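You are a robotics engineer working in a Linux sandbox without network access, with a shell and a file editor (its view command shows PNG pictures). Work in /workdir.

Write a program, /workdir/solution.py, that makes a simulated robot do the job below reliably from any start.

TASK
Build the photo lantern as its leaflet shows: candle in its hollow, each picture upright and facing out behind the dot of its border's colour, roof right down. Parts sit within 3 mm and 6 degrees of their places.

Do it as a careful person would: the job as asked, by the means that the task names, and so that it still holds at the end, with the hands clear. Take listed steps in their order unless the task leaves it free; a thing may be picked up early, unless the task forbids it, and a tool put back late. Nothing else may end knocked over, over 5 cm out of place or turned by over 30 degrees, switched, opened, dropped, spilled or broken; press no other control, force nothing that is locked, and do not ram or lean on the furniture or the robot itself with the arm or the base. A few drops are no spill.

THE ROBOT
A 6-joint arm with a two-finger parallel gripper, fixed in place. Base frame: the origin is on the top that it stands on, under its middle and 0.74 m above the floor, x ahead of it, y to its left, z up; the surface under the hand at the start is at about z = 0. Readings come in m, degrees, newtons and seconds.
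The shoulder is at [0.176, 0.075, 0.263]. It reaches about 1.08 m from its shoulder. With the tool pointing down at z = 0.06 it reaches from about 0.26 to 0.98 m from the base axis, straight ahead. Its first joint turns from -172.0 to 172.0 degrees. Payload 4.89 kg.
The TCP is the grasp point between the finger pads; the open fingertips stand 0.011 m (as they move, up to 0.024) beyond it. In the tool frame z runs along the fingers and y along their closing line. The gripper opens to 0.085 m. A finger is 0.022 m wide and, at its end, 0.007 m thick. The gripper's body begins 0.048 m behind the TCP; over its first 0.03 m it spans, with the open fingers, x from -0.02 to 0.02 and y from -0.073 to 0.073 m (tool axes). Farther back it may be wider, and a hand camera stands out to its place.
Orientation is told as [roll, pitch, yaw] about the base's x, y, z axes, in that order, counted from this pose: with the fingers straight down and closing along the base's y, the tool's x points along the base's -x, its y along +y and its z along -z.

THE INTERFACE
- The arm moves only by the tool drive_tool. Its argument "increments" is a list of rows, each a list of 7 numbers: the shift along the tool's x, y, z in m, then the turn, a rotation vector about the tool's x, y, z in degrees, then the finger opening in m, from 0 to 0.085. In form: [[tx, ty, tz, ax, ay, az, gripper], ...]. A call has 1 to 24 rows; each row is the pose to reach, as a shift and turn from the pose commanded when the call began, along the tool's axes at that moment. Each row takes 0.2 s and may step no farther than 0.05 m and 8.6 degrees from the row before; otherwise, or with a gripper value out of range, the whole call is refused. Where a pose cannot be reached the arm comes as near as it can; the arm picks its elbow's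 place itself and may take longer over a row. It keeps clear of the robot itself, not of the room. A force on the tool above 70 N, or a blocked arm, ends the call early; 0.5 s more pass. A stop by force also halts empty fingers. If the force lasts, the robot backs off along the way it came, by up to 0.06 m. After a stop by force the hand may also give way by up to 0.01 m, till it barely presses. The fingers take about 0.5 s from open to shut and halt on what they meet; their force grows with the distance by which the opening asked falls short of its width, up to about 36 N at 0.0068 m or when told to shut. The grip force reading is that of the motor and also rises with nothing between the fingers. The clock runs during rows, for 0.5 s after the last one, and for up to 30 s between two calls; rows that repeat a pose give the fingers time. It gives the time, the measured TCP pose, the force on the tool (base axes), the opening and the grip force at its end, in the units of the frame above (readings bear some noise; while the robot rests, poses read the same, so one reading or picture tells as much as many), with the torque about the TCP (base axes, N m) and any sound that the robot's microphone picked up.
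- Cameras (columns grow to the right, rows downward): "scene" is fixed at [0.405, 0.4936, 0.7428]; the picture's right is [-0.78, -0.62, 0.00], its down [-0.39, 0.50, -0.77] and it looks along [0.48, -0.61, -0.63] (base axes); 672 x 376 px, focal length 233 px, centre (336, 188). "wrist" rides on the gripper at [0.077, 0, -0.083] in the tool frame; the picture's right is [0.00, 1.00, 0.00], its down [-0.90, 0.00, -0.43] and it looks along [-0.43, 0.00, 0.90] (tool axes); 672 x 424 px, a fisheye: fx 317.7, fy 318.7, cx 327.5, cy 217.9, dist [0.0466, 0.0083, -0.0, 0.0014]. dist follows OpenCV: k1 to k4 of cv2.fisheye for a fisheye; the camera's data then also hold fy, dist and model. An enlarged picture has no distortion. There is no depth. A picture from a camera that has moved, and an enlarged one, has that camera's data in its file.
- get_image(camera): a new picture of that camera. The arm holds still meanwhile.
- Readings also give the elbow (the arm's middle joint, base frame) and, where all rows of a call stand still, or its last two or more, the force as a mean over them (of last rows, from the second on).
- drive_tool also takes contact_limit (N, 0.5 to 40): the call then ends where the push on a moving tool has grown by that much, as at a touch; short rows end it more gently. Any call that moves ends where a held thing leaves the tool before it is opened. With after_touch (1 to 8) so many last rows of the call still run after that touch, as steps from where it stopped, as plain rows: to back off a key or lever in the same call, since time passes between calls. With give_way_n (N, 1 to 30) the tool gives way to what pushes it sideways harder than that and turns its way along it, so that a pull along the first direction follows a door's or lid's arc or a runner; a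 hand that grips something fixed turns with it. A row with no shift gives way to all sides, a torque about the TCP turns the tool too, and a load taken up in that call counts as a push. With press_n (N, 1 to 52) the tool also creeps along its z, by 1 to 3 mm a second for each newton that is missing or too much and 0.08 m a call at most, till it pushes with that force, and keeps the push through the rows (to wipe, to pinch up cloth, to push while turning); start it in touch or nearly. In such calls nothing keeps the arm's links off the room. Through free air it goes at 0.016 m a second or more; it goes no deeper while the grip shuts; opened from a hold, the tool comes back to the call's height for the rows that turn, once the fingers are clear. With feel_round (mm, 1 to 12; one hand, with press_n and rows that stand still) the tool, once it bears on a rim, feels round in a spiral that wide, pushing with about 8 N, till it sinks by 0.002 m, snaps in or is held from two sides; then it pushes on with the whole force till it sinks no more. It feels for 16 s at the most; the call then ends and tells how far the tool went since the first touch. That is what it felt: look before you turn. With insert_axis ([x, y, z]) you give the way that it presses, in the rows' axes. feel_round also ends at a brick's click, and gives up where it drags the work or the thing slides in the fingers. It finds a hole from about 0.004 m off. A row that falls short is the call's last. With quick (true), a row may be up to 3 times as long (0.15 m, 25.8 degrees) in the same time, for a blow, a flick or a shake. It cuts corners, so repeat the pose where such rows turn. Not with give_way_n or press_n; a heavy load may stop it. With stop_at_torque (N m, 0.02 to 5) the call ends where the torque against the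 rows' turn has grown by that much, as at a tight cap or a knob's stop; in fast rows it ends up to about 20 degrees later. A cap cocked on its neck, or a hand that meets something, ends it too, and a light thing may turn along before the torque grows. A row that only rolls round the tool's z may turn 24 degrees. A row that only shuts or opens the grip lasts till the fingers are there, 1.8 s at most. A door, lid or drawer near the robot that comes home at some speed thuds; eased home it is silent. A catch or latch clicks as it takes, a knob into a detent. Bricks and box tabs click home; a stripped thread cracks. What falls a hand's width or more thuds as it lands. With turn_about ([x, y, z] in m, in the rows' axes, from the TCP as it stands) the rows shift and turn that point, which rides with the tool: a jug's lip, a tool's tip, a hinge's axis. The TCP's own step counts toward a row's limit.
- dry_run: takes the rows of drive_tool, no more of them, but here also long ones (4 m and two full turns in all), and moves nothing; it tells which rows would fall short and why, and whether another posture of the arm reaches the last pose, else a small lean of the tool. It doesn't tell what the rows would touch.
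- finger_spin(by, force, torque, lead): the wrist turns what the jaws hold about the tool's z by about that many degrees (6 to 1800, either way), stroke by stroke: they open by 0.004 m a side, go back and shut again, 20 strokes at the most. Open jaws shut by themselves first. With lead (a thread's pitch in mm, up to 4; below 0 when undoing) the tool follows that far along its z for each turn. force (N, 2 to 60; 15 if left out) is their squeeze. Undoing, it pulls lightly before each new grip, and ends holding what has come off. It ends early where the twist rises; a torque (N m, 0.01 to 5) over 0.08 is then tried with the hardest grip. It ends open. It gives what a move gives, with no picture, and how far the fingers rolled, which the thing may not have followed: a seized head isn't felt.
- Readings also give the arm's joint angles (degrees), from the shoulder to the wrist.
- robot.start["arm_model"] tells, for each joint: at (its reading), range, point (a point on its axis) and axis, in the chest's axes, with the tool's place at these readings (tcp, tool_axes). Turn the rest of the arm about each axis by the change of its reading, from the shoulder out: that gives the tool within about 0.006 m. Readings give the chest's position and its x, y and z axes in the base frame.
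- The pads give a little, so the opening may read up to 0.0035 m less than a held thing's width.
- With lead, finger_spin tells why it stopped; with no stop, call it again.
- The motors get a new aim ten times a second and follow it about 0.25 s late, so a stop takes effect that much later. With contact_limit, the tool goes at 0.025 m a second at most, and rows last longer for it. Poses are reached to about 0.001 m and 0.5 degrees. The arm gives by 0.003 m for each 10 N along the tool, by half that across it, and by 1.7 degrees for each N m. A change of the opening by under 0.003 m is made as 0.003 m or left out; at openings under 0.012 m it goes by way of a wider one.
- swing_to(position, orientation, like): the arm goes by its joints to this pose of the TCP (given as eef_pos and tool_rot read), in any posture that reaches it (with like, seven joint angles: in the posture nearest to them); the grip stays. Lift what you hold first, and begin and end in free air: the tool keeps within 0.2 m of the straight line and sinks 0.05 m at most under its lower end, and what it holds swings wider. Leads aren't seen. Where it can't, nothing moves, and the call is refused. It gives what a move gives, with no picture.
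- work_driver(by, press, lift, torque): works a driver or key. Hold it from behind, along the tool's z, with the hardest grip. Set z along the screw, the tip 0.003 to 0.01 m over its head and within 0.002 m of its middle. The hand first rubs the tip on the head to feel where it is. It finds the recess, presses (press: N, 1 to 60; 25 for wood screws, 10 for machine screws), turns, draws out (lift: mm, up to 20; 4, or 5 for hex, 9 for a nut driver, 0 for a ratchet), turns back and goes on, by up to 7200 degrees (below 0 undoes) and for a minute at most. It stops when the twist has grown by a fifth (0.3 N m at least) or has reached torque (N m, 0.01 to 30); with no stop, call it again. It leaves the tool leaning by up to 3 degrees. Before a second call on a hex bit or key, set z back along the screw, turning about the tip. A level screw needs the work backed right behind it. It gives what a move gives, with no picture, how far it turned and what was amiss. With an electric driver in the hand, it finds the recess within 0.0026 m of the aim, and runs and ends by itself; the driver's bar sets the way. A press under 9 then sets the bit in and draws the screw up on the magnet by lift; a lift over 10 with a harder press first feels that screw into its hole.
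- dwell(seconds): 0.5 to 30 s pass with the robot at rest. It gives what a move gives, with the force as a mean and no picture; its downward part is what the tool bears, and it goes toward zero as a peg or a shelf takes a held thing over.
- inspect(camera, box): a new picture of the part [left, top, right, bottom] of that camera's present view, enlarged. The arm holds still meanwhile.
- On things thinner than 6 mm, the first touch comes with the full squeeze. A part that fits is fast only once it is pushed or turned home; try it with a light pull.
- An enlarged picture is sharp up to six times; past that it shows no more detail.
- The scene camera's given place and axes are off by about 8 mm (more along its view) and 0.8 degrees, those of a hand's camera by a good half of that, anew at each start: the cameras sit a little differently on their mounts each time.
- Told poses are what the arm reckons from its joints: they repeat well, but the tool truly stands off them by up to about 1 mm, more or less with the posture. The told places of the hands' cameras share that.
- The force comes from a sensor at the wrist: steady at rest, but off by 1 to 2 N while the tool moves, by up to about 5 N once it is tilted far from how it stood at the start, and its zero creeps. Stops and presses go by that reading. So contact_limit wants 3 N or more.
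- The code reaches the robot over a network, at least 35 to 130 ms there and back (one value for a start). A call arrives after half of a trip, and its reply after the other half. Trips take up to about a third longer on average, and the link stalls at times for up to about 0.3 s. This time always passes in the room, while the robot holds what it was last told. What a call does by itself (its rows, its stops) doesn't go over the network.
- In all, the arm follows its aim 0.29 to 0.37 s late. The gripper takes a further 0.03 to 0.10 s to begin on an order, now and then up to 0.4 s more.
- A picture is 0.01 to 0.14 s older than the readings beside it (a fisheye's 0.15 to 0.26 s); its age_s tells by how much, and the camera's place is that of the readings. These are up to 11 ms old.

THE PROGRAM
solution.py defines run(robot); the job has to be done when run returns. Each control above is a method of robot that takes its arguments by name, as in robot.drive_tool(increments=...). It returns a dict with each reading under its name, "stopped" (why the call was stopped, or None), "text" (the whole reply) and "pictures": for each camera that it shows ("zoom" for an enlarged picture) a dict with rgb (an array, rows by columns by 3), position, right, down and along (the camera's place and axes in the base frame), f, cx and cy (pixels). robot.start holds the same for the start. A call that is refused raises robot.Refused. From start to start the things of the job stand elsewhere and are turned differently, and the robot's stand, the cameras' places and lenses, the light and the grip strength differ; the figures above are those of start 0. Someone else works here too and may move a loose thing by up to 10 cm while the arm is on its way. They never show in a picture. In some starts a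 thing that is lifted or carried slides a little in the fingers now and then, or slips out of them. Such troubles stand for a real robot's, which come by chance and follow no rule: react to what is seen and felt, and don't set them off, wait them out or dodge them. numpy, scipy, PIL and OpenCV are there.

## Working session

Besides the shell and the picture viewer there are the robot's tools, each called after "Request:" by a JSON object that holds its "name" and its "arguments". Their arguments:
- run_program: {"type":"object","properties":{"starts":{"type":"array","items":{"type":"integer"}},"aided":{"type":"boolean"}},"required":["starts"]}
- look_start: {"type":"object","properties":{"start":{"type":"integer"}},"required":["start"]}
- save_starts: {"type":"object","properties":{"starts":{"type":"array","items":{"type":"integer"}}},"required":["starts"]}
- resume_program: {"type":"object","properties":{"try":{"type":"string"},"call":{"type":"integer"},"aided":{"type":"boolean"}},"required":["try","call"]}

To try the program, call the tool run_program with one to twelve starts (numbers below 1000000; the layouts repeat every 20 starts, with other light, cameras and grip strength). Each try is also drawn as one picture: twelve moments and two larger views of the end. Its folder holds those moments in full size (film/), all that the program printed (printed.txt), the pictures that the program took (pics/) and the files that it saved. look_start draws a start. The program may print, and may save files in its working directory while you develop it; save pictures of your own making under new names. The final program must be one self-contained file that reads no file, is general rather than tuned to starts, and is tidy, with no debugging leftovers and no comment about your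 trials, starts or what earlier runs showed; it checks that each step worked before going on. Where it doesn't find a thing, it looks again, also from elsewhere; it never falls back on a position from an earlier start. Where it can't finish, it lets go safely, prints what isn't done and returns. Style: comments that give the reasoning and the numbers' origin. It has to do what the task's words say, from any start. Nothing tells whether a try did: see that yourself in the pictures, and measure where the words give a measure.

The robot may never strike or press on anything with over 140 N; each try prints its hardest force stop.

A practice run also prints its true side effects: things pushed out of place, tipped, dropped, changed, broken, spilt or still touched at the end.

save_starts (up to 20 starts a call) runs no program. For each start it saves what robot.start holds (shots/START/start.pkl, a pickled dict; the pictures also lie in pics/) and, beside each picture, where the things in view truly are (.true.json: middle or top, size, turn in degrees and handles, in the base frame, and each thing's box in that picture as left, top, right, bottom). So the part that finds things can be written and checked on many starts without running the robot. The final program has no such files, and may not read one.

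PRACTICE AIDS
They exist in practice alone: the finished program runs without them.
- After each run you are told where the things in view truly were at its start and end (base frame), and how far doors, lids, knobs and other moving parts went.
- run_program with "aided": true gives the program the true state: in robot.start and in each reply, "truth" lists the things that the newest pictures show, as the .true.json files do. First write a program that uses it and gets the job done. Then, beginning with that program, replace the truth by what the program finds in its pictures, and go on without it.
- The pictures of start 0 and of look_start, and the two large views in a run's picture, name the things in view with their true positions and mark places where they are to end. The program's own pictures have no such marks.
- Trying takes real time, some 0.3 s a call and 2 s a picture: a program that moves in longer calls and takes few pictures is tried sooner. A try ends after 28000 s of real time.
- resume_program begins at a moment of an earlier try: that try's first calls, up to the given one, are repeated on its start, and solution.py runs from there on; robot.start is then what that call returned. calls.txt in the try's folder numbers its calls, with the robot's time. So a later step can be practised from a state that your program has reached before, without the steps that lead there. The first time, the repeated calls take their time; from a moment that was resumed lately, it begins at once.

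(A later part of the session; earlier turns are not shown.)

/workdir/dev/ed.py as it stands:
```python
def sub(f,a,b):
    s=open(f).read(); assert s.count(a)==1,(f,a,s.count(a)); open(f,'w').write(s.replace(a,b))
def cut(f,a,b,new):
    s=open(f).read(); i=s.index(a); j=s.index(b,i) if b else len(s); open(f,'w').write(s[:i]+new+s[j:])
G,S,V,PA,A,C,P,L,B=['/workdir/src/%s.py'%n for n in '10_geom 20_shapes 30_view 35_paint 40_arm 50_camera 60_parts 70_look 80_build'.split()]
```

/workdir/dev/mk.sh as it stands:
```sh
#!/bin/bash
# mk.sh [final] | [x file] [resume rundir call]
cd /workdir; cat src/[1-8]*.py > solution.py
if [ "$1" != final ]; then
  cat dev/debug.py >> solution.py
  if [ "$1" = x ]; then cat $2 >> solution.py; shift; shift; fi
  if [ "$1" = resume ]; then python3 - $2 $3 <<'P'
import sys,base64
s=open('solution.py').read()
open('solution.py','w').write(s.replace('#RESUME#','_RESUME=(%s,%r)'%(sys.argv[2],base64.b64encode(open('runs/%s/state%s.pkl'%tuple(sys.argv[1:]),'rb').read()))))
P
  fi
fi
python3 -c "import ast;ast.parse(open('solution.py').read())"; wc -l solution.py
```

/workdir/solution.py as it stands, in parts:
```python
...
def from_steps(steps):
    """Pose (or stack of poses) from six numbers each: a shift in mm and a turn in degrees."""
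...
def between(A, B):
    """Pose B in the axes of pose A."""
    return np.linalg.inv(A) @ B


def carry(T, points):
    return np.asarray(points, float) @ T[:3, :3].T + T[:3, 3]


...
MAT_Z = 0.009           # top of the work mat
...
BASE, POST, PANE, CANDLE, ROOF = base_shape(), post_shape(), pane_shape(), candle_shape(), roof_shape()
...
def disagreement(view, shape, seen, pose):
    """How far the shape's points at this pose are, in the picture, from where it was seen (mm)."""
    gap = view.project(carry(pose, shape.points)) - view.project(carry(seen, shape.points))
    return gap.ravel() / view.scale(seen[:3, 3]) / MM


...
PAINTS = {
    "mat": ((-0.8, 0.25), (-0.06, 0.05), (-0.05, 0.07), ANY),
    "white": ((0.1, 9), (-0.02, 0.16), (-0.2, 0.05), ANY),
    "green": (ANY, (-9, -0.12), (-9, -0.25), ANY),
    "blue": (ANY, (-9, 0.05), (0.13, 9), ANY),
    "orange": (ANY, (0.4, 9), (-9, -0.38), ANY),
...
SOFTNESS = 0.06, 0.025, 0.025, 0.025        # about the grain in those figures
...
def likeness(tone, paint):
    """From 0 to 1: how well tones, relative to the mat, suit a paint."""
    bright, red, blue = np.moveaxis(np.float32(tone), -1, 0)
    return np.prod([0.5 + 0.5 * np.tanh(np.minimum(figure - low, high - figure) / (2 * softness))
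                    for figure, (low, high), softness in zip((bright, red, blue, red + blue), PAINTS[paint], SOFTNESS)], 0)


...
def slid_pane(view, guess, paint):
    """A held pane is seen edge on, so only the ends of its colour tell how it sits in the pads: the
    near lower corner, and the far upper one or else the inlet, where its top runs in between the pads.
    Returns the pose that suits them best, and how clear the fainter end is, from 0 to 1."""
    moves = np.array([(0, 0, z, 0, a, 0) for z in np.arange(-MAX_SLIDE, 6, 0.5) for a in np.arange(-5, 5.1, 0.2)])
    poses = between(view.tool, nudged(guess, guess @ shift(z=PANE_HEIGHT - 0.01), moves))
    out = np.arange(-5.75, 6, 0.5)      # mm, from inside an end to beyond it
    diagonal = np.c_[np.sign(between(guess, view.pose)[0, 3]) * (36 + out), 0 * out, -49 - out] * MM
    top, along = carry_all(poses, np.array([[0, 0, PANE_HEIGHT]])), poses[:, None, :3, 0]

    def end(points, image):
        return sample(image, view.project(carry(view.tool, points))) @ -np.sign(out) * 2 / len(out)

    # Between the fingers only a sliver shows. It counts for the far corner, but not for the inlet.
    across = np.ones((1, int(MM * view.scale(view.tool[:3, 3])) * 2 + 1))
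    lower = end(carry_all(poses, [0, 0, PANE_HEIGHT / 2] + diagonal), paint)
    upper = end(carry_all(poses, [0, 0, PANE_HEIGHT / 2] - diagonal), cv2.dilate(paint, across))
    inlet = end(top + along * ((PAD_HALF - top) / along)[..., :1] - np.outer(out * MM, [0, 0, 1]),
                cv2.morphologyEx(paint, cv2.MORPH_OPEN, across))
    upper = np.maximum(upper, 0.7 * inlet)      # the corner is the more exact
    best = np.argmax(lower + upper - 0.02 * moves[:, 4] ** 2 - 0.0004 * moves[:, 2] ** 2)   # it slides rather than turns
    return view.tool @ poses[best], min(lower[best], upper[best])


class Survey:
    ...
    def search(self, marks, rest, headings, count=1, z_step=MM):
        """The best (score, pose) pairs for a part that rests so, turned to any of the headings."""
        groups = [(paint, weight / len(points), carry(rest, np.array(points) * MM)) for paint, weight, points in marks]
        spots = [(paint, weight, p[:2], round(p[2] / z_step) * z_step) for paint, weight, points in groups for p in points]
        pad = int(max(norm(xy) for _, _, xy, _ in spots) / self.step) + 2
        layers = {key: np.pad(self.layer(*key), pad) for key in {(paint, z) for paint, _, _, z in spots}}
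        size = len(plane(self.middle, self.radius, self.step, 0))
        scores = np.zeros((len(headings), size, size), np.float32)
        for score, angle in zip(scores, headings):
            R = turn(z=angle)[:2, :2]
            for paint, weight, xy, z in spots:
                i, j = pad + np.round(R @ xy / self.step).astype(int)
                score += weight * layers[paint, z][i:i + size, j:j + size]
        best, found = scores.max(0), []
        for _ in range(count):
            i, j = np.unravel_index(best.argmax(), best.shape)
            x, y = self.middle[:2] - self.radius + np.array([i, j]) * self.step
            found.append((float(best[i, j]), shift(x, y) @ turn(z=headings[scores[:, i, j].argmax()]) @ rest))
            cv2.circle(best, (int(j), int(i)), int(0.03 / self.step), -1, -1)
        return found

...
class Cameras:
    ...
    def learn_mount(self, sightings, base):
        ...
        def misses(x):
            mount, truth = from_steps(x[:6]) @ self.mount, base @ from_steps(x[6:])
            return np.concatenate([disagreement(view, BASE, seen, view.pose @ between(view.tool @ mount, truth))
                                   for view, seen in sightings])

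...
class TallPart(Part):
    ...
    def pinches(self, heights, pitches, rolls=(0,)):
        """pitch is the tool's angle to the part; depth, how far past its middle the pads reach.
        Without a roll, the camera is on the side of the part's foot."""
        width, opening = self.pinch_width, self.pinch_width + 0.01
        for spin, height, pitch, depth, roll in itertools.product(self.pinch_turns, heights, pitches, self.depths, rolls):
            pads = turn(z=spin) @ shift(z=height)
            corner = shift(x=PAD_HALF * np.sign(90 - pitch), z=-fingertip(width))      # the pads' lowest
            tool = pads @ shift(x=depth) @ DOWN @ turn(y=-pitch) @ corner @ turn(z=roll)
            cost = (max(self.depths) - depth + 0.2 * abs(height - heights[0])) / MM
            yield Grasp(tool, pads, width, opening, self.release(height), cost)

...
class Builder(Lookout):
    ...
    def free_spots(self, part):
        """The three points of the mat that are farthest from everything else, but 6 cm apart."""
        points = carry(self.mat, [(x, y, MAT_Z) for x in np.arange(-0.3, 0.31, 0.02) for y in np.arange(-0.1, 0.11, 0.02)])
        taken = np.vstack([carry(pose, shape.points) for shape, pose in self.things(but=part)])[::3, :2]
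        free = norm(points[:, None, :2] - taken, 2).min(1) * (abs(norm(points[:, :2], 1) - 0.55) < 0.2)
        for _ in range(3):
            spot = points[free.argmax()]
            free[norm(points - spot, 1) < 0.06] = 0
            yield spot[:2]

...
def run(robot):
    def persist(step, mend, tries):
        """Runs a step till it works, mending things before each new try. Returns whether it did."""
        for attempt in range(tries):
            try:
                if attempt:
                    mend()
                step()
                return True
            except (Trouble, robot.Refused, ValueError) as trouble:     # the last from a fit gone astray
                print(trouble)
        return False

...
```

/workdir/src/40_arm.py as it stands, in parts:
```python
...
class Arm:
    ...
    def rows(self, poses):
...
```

```bash
cd /workdir; cat > /tmp/e.py <<'E'
import sys; sys.path.insert(0,'dev')
from ed import *
sub(PA,'''    return np.prod([0.5 + 0.5 * np.tanh(np.minimum(figure - low, high - figure) / (2 * softness))
                    for figure, (low, high), softness in zip((bright, red, blue, red + blue), PAINTS[paint], SOFTNESS)], 0)
''','''    figures = bright, red, blue, red + blue
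    return np.prod([0.5 + 0.5 * np.tanh(np.minimum(figure - low, high - figure) / (2 * softness))
                    for figure, (low, high), softness in zip(figures, PAINTS[paint], SOFTNESS)], 0)
''')
sub(PA,'''    best = np.argmax(lower + upper - 0.02 * moves[:, 4] ** 2 - 0.0004 * moves[:, 2] ** 2)   # it slides rather than turns
''','''    unlikely = 0.02 * moves[:, 4] ** 2 + 0.0004 * moves[:, 2] ** 2      # it slides rather than turns
    best = np.argmax(lower + upper - unlikely)
''')
sub(PA,'''        spots = [(paint, weight, p[:2], round(p[2] / z_step) * z_step) for paint, weight, points in groups for p in points]
''','''        spots = [(paint, weight, p[:2], round(p[2] / z_step) * z_step)
                 for paint, weight, points in groups for p in points]
''')
sub(C,'''            mount, truth = from_steps(x[:6]) @ self.mount, base @ from_steps(x[6:])
            return np.concatenate([disagreement(view, BASE, seen, view.pose @ between(view.tool @ mount, truth))''','''            mount, pose = from_steps(x[:6]) @ self.mount, base @ from_steps(x[6:])
            return np.concatenate([disagreement(view, BASE, seen, view.pose @ between(view.tool @ mount, pose))''')
sub(P,'''        for spin, height, pitch, depth, roll in itertools.product(self.pinch_turns, heights, pitches, self.depths, rolls):
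''','''        choices = itertools.product(self.pinch_turns, heights, pitches, self.depths, rolls)
        for spin, height, pitch, depth, roll in choices:
''')
sub(B,'''        points = carry(self.mat, [(x, y, MAT_Z) for x in np.arange(-0.3, 0.31, 0.02) for y in np.arange(-0.1, 0.11, 0.02)])
''','''        grid = itertools.product(np.arange(-0.3, 0.31, 0.02), np.arange(-0.1, 0.11, 0.02), [MAT_Z])
        points = carry(self.mat, list(grid))
''')
sub(B,'''            except (Trouble, robot.Refused, ValueError) as trouble:     # the last from a fit gone astray
''','''            except (Trouble, robot.Refused, ValueError, cv2.error) as trouble:  # the last two: a fit gone astray
''')
E
python3 /tmp/e.py; ls src; head -30 solution.py; dev/mk.sh final; awk 'length>120' solution.py
```

```text
10_geom.py
20_shapes.py
30_view.py
35_paint.py
40_arm.py
50_camera.py
60_parts.py
70_look.py
80_build.py
import functools
import itertools
from collections import namedtuple

import cv2
import numpy as np
from scipy.optimize import least_squares
from scipy.spatial.transform import Rotation

MM = 0.001


class Trouble(Exception):
    """A step went wrong in a way that another attempt may mend."""


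# ---------------------------------------------------------------------------------------------
# Poses are 4 x 4 matrices in metres; turns are rotation vectors in degrees.
# ---------------------------------------------------------------------------------------------

def shift(x=0.0, y=0.0, z=0.0):
    T = np.eye(4)
    T[:3, 3] = x, y, z
    return T


def turn(x=0.0, y=0.0, z=0.0):
    T = np.eye(4)
    T[:3, :3] = Rotation.from_rotvec([x, y, z], degrees=True).as_matrix()
    return T
1859 solution.py
```

```bash
cd /workdir; cat > /tmp/h.txt <<'E'
"""Builds the photo lantern in the leaflet's order: candle, four posts, four panes, roof.

The base is found by its four coloured dots, and the wrist camera's true place is worked out from
views of it. The loose parts are found by their colours; each pose is then made exact by fitting the
part's edges to an enlarged picture. A part is looked at before it is taken, again in the fingers,
where it may have slid, and once more in the lantern. One that has been moved or has fallen is
sought anew and taken as it lies.
"""
E
cat /tmp/h.txt src/10_geom.py > /tmp/g.py && mv /tmp/g.py src/10_geom.py; dev/mk.sh final; cp solution.py bak/solution_058.py; cp -r src bak/src_058; md5sum solution.py
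```

```text
1867 solution.py
8d8a8e4d33c9fa6dcba61cb9c5d0f3cd  solution.py
```

Request:
{"name": "run_program", "arguments": {"starts": [1010,1011,1012,1013,1014,1015,1016,1017,1018,1019]}}

```text
start 1010: the program ran to its end; ended at 463 s after 463 calls; force stops 0; side effects: none; picture: runs/058_start1010/film.png
truly, at the start (base frame, m): plaster lantern base middle [0.419, -0.279, 0.022], turned 10.0 degrees; battery candle middle [0.582, -0.225, 0.027], turned 180.0 degrees; grooved post middle [0.783, -0.331, 0.073], turned 180.0 degrees; grooved post middle [0.729, -0.331, 0.073], turned 180.0 degrees; grooved post middle [0.675, -0.331, 0.073], turned 180.0 degrees; grooved post middle [0.621, -0.331, 0.073], turned 180.0 degrees; lake pane middle [0.142, -0.368, 0.058], turned 180.0 degrees; sunset pane middle [0.262, -0.368, 0.058], turned 180.0 degrees; daisy pane middle [0.262, -0.253, 0.058], turned 180.0 degrees; poppy pane middle [0.142, -0.253, 0.058], turned 180.0 degrees; lantern roof middle [0.702, -0.206, 0.043], turned 180.0 degrees; photo lantern leaflet middle [0.437, -0.572, 0.133], turned 179.0 degrees; photo lantern project board middle [0.447, -0.285, 0.013], turned 180.0 degrees
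truly, at the end (base frame, m): plaster lantern base middle [0.419, -0.279, 0.022], turned 10.0 degrees; grooved post middle [0.386, -0.325, 0.085], turned 100.0 degrees; grooved post middle [0.372, -0.246, 0.085], turned 100.0 degrees; grooved post middle [0.452, -0.233, 0.085], turned 100.0 degrees; grooved post middle [0.465, -0.312, 0.085], turned 100.0 degrees; sunset pane middle [0.379, -0.286, 0.084], turned -81.0 degrees; poppy pane middle [0.425, -0.319, 0.084], turned 9.0 degrees; lantern roof middle [0.419, -0.279, 0.169], turned 99.0 degrees; photo lantern project board middle [0.447, -0.285, 0.013], turned 180.0 degrees; photo lantern leaflet middle [0.437, -0.572, 0.133], turned 179.0 degrees
The lantern is built.

start 1011: the program ran to its end; ended at 498 s after 490 calls; force stops 0; side effects: none; picture: runs/058_start1011/film.png
truly, at the start (base frame, m): plaster lantern base middle [0.454, -0.07, 0.022], turned 43.0 degrees; battery candle middle [0.497, 0.115, 0.027], turned -87.0 degrees; grooved post middle [0.728, 0.19, 0.073], turned -135.0 degrees; grooved post middle [0.69, 0.152, 0.073], turned -135.0 degrees; grooved post middle [0.651, 0.114, 0.073], turned -135.0 degrees; grooved post middle [0.613, 0.076, 0.073], turned -135.0 degrees; lake pane middle [0.299, -0.288, 0.058], turned -135.0 degrees; sunset pane middle [0.385, -0.204, 0.058], turned -135.0 degrees; daisy pane middle [0.304, -0.122, 0.058], turned -135.0 degrees; poppy pane middle [0.218, -0.206, 0.058], turned -135.0 degrees; lantern roof middle [0.612, 0.203, 0.043], turned -45.0 degrees; photo lantern leaflet middle [0.645, -0.23, 0.133], turned -135.0 degrees
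truly, at the end (base frame, m): plaster lantern base middle [0.454, -0.07, 0.022], turned 43.0 degrees; grooved post middle [0.397, -0.068, 0.085], turned 132.0 degrees; grooved post middle [0.51, -0.072, 0.085], turned -137.0 degrees; grooved post middle [0.456, -0.014, 0.085], turned 133.0 degrees; lake pane middle [0.427, -0.041, 0.084], turned -137.0 degrees; daisy pane middle [0.483, -0.043, 0.084], turned 134.0 degrees; lantern roof middle [0.454, -0.071, 0.169], turned -137.0 degrees; photo lantern project board middle [0.458, -0.014, 0.013], turned -135.0 degrees; photo lantern leaflet middle [0.645, -0.23, 0.133], turned -135.0 degrees
The lantern is built.

start 1012: the program ran to its end; ended at 473 s after 396 calls; force stops 0; side effects: none; picture: runs/058_start1012/film.png
truly, at the start (base frame, m): plaster lantern base middle [0.399, -0.423, 0.022], turned -71.0 degrees; battery candle middle [0.468, -0.262, 0.027], turned 157.0 degrees; grooved post middle [0.789, -0.368, 0.073], turned -179.0 degrees; grooved post middle [0.735, -0.368, 0.073], turned -179.0 degrees; grooved post middle [0.681, -0.369, 0.073], turned -179.0 degrees; grooved post middle [0.627, -0.37, 0.073], turned -179.0 degrees; lake pane middle [0.149, -0.416, 0.058], turned -179.0 degrees; sunset pane middle [0.269, -0.414, 0.058], turned -179.0 degrees; daisy pane middle [0.267, -0.299, 0.058], turned -179.0 degrees; poppy pane middle [0.147, -0.301, 0.058], turned -179.0 degrees; lantern roof middle [0.706, -0.244, 0.043], turned -179.0 degrees; photo lantern project board middle [0.452, -0.328, 0.013], turned -179.0 degrees; photo lantern leaflet middle [0.444, -0.619, 0.133], turned -180.0 degrees
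truly, at the end (base frame, m): plaster lantern base middle [0.399, -0.423, 0.022], turned -71.0 degrees; grooved post middle [0.348, -0.399, 0.085], turned 110.0 degrees; grooved post middle [0.423, -0.373, 0.085], turned 110.0 degrees; lantern roof middle [0.399, -0.424, 0.169], turned 109.0 degrees; photo lantern leaflet middle [0.444, -0.619, 0.133], turned -180.0 degrees; photo lantern project board middle [0.452, -0.328, 0.013], turned -179.0 degrees
The lantern is built.

start 1013: the program ran to its end; ended at 510 s after 405 calls; force stops 0; side effects: none; picture: runs/058_start1013/film.png
truly, at the start (base frame, m): plaster lantern base middle [0.44, -0.312, 0.022], turned -101.0 degrees; battery candle middle [0.587, -0.26, 0.027], turned -179.0 degrees; grooved post middle [0.79, -0.36, 0.073], turned -179.0 degrees; grooved post middle [0.736, -0.361, 0.073], turned -179.0 degrees; grooved post middle [0.682, -0.363, 0.073], turned -179.0 degrees; grooved post middle [0.628, -0.364, 0.073], turned -179.0 degrees; lake pane middle [0.15, -0.415, 0.058], turned -179.0 degrees; sunset pane middle [0.27, -0.412, 0.058], turned -179.0 degrees; daisy pane middle [0.267, -0.297, 0.058], turned -179.0 degrees; poppy pane middle [0.148, -0.3, 0.058], turned -179.0 degrees; lantern roof middle [0.706, -0.237, 0.043], turned -179.0 degrees; photo lantern leaflet middle [0.342, -0.623, 0.133], turned -180.0 degrees; photo lantern project board middle [0.453, -0.324, 0.013], turned -179.0 degrees
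truly, at the end (base frame, m): plaster lantern base middle [0.44, -0.312, 0.022], turned -101.0 degrees; grooved post middle [0.393, -0.344, 0.085], turned 78.0 degrees; grooved post middle [0.408, -0.265, 0.085], turned 169.0 degrees; grooved post middle [0.487, -0.28, 0.085], turned -102.0 degrees; sunset pane middle [0.447, -0.272, 0.084], turned 169.0 degrees; poppy pane middle [0.401, -0.304, 0.084], turned -101.0 degrees; lantern roof middle [0.44, -0.312, 0.169], turned 169.0 degrees; photo lantern project board middle [0.453, -0.324, 0.013], turned -179.0 degrees; photo lantern leaflet middle [0.342, -0.623, 0.133], turned -180.0 degrees
The lantern is built.

start 1014: the program ran to its end; ended at 480 s after 415 calls; force stops 0; side effects: none; picture: runs/058_start1014/film.png
truly, at the start (base frame, m): plaster lantern base middle [0.318, -0.501, 0.022], turned -100.0 degrees; battery candle middle [0.214, -0.371, 0.027], turned -89.0 degrees; grooved post middle [0.315, -0.168, 0.073], turned -89.0 degrees; grooved post middle [0.316, -0.222, 0.073], turned -89.0 degrees; grooved post middle [0.317, -0.276, 0.073], turned -89.0 degrees; grooved post middle [0.318, -0.33, 0.073], turned -89.0 degrees; lake pane middle [0.364, -0.809, 0.058], turned -89.0 degrees; sunset pane middle [0.362, -0.689, 0.058], turned -89.0 degrees; daisy pane middle [0.247, -0.691, 0.058], turned -89.0 degrees; poppy pane middle [0.249, -0.811, 0.058], turned -89.0 degrees; lantern roof middle [0.213, -0.269, 0.043], turned 19.0 degrees; cardboard base middle [0.321, -0.007, 0.005], turned 106.0 degrees
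truly, at the end (base frame, m): plaster lantern base middle [0.318, -0.501, 0.022], turned -100.0 degrees; grooved post middle [0.364, -0.469, 0.085], turned 80.0 degrees; grooved post middle [0.271, -0.534, 0.085], turned 170.0 degrees; grooved post middle [0.285, -0.455, 0.085], turned -101.0 degrees; poppy pane middle [0.278, -0.495, 0.084], turned -101.0 degrees; lantern roof middle [0.318, -0.502, 0.169], turned -10.0 degrees; photo lantern project board middle [0.276, -0.505, 0.013], turned -89.0 degrees; photo lantern leaflet middle [0.567, -0.531, 0.133], turned -91.0 degrees
The lantern is built.

start 1015: the program ran to its end; ended at 465 s after 408 calls; force stops 0; side effects: none; picture: runs/058_start1015/film.png
truly, at the start (base frame, m): plaster lantern base middle [0.403, -0.33, 0.022], turned 54.0 degrees; battery candle middle [0.583, -0.267, 0.027], turned -180.0 degrees; grooved post middle [0.784, -0.372, 0.073], turned -180.0 degrees; grooved post middle [0.73, -0.372, 0.073], turned -180.0 degrees; grooved post middle [0.676, -0.372, 0.073], turned -180.0 degrees; grooved post middle [0.622, -0.372, 0.073], turned -180.0 degrees; lake pane middle [0.143, -0.411, 0.058], turned -180.0 degrees; sunset pane middle [0.263, -0.411, 0.058], turned -180.0 degrees; daisy pane middle [0.263, -0.296, 0.058], turned -180.0 degrees; poppy pane middle [0.143, -0.296, 0.058], turned -180.0 degrees; lantern roof middle [0.707, -0.274, 0.043], turned -116.0 degrees
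truly, at the end (base frame, m): plaster lantern base middle [0.403, -0.33, 0.022], turned 54.0 degrees; grooved post middle [0.394, -0.274, 0.085], turned 144.0 degrees; grooved post middle [0.347, -0.339, 0.085], turned 144.0 degrees; lantern roof middle [0.403, -0.33, 0.169], turned -126.0 degrees; photo lantern project board middle [0.448, -0.327, 0.013], turned -180.0 degrees; photo lantern leaflet middle [0.51, -0.618, 0.133], turned 179.0 degrees
The lantern is built.

start 1016: the program ran to its end; ended at 490 s after 405 calls; force stops 0; side effects: none; picture: runs/058_start1016/film.png
truly, at the start (base frame, m): plaster lantern base middle [0.455, -0.396, 0.022], turned 19.0 degrees; battery candle middle [0.579, -0.251, 0.027], turned -61.0 degrees; grooved post middle [0.786, -0.373, 0.073], turned -180.0 degrees; grooved post middle [0.732, -0.373, 0.073], turned -180.0 degrees; grooved post middle [0.678, -0.374, 0.073], turned -180.0 degrees; grooved post middle [0.624, -0.374, 0.073], turned -180.0 degrees; lake pane middle [0.145, -0.417, 0.058], turned -180.0 degrees; sunset pane middle [0.265, -0.416, 0.058], turned -180.0 degrees; daisy pane middle [0.264, -0.301, 0.058], turned -180.0 degrees; poppy pane middle [0.144, -0.302, 0.058], turned -180.0 degrees; lantern roof middle [0.704, -0.248, 0.043], turned -180.0 degrees; photo lantern project board middle [0.449, -0.33, 0.013], turned -180.0 degrees; photo lantern leaflet middle [0.488, -0.621, 0.133], turned 179.0 degrees
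truly, at the end (base frame, m): plaster lantern base middle [0.455, -0.396, 0.022], turned 19.0 degrees; grooved post middle [0.479, -0.345, 0.085], turned 109.0 degrees; grooved post middle [0.404, -0.372, 0.085], turned 109.0 degrees; lantern roof middle [0.455, -0.396, 0.169], turned 110.0 degrees; photo lantern project board middle [0.449, -0.33, 0.013], turned -180.0 degrees; photo lantern leaflet middle [0.488, -0.621, 0.133], turned 179.0 degrees
The lantern is built.

start 1017: the program ran to its end; ended at 499 s after 405 calls; force stops 0; side effects: none; picture: runs/058_start1017/film.png
truly, at the start (base frame, m): plaster lantern base middle [0.414, -0.398, 0.022], turned 82.0 degrees; battery candle middle [0.611, -0.274, 0.027], turned -174.0 degrees; grooved post middle [0.785, -0.368, 0.073], turned -180.0 degrees; grooved post middle [0.731, -0.368, 0.073], turned -180.0 degrees; grooved post middle [0.677, -0.369, 0.073], turned -180.0 degrees; grooved post middle [0.623, -0.369, 0.073], turned -180.0 degrees; lake pane middle [0.144, -0.408, 0.058], turned -180.0 degrees; sunset pane middle [0.264, -0.408, 0.058], turned -180.0 degrees; daisy pane middle [0.264, -0.293, 0.058], turned -180.0 degrees; poppy pane middle [0.144, -0.293, 0.058], turned -180.0 degrees; lantern roof middle [0.704, -0.244, 0.043], turned -180.0 degrees; photo lantern project board middle [0.449, -0.324, 0.013], turned -180.0 degrees
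truly, at the end (base frame, m): plaster lantern base middle [0.414, -0.398, 0.022], turned 82.0 degrees; grooved post middle [0.459, -0.364, 0.085], turned 82.0 degrees; grooved post middle [0.379, -0.353, 0.085], turned 82.0 degrees; lantern roof middle [0.414, -0.398, 0.169], turned 82.0 degrees; photo lantern project board middle [0.449, -0.324, 0.013], turned -180.0 degrees; photo lantern leaflet middle [0.54, -0.613, 0.133], turned 179.0 degrees
The lantern is built.

start 1018: the program ran to its end; ended at 470 s after 391 calls; force stops 0; side effects: none; picture: runs/058_start1018/film.png
truly, at the start (base frame, m): plaster lantern base middle [0.423, -0.414, 0.022], turned -8.0 degrees; battery candle middle [0.545, -0.281, 0.027], turned 125.0 degrees; grooved post middle [0.802, -0.382, 0.073], turned 179.0 degrees; grooved post middle [0.748, -0.381, 0.073], turned 179.0 degrees; grooved post middle [0.694, -0.38, 0.073], turned 179.0 degrees; grooved post middle [0.64, -0.38, 0.073], turned 179.0 degrees; lake pane middle [0.161, -0.411, 0.058], turned 179.0 degrees; sunset pane middle [0.281, -0.413, 0.058], turned 179.0 degrees; daisy pane middle [0.282, -0.298, 0.058], turned 179.0 degrees; poppy pane middle [0.162, -0.296, 0.058], turned 179.0 degrees; lantern roof middle [0.723, -0.256, 0.043], turned 179.0 degrees; photo lantern project board middle [0.467, -0.332, 0.013], turned 179.0 degrees; photo lantern leaflet middle [0.474, -0.626, 0.133], turned -179.0 degrees
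truly, at the end (base frame, m): plaster lantern base middle [0.423, -0.414, 0.022], turned -8.0 degrees; grooved post middle [0.468, -0.379, 0.085], turned 82.0 degrees; lantern roof middle [0.423, -0.414, 0.169], turned 82.0 degrees; photo lantern leaflet middle [0.474, -0.626, 0.133], turned -179.0 degrees; photo lantern project board middle [0.467, -0.332, 0.013], turned 179.0 degrees
The lantern is built.

start 1019: the program ran to its end; ended at 504 s after 461 calls; force stops 0; side effects: none; picture: runs/058_start1019/film.png
truly, at the start (base frame, m): plaster lantern base middle [0.494, -0.056, 0.022], turned 160.0 degrees; battery candle middle [0.497, 0.11, 0.027], turned -135.0 degrees; grooved post middle [0.713, 0.177, 0.073], turned -135.0 degrees; grooved post middle [0.675, 0.139, 0.073], turned -135.0 degrees; grooved post middle [0.637, 0.101, 0.073], turned -135.0 degrees; grooved post middle [0.599, 0.063, 0.073], turned -135.0 degrees; lake pane middle [0.287, -0.303, 0.058], turned -135.0 degrees; sunset pane middle [0.372, -0.218, 0.058], turned -135.0 degrees; daisy pane middle [0.291, -0.137, 0.058], turned -135.0 degrees; poppy pane middle [0.206, -0.222, 0.058], turned -135.0 degrees; lantern roof middle [0.549, 0.191, 0.043], turned 134.0 degrees; cardboard base middle [0.833, 0.259, 0.005], turned 45.0 degrees; photo lantern project board middle [0.444, -0.028, 0.013], turned -135.0 degrees; photo lantern leaflet middle [0.667, -0.213, 0.133], turned -135.0 degrees
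truly, at the end (base frame, m): plaster lantern base middle [0.494, -0.056, 0.022], turned 160.0 degrees; grooved post middle [0.546, -0.032, 0.085], turned 161.0 degrees; grooved post middle [0.47, -0.004, 0.085], turned -110.0 degrees; grooved post middle [0.443, -0.08, 0.085], turned 160.0 degrees; daisy pane middle [0.456, -0.043, 0.084], turned -109.0 degrees; poppy pane middle [0.507, -0.018, 0.084], turned 160.0 degrees; lantern roof middle [0.494, -0.056, 0.169], turned 70.0 degrees; photo lantern project board middle [0.444, -0.028, 0.013], turned -135.0 degrees; photo lantern leaflet middle [0.667, -0.213, 0.133], turned -135.0 degrees
The lantern is built.
```

```bash
cd /workdir; md5sum solution.py; ls runs/058_start1012/pics | grep png | tail -14; ls runs/058_start1012/pics | grep -c png; grep -n "inspect\|get_image" runs/058_start1012/calls.txt | tail -14 | cut -c1-140; cat dev/m.py
```

```text
8d8a8e4d33c9fa6dcba61cb9c5d0f3cd  solution.py
376_zoom.png
381_zoom.png
390_zoom.png
391_zoom.png
393_zoom.png
394_zoom.png
405_zoom.png
411_zoom.png
416_zoom.png
424_zoom.png
425_zoom.png
427_zoom.png
428_zoom.png
438_zoom.png
87
337:337 400.3 s inspect
342:342 404.1 s inspect
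350:350 417.5 s inspect
351:351 417.6 s inspect
353:353 419.1 s inspect
354:354 419.3 s inspect
365:365 437.6 s inspect
370:370 442.5 s inspect
375:375 446.8 s inspect
383:383 459.4 s inspect
384:384 459.8 s inspect
386:386 461.4 s inspect
387:387 461.7 s inspect
396:396 473.1 s inspect
import sys,cv2,glob,numpy as np
# usage: m.py out cols height files...
out,cols,h=sys.argv[1],int(sys.argv[2]),int(sys.argv[3])
fs=sys.argv[4:]
ims=[]
for f in fs:
    im=cv2.imread(f); s=h/im.shape[0]
    im=cv2.resize(im,None,fx=s,fy=s,interpolation=cv2.INTER_CUBIC if s>1 else cv2.INTER_AREA)
    cv2.putText(im,f.split('/')[-1][:-4],(4,18),0,0.6,(0,0,255),2)
    ims.append(im)
rows=[np.hstack(ims[i:i+cols]) for i in range(0,len(ims),cols)]
W=max(r.shape[1] for r in rows)
cv2.imwrite(out,np.vstack([np.pad(r,((0,0),(0,W-r.shape[1]),(0,0))) for r in rows]))
```

```bash
cd /workdir; cat > dev/chk.py <<'E'
import sys,glob,cv2,numpy as np
# chk.py RUN out first count : the pictures in which each pane and the roof were checked
ds=sorted(glob.glob('/workdir/runs/%s_*'%sys.argv[1]))[int(sys.argv[3]):][:int(sys.argv[4])]; rows=[]
for d in ds:
    fs=sorted(glob.glob(d+'/pics/*.png'),key=lambda f:int(f.split('/')[-1].split('_')[0])); ims=[]
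    for k in -29,-22,-15,-8,-1:
        im=cv2.resize(cv2.imread(fs[k]),(290,290),interpolation=cv2.INTER_AREA); cv2.putText(im,d.split('start')[-1],(4,18),0,.55,(0,0,255),2); ims.append(im)
    rows.append(np.hstack(ims))
cv2.imwrite(sys.argv[2],np.vstack(rows))
E
python3 dev/chk.py 058 view/a.png 0 5; python3 dev/chk.py 058 view/b.png 5 5; ls -la view/a.png view/b.png
```

```text
-rw-r--r-- 1 agent agent 2972890 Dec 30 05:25 view/a.png
-rw-r--r-- 1 agent agent 3084780 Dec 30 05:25 view/b.png
```

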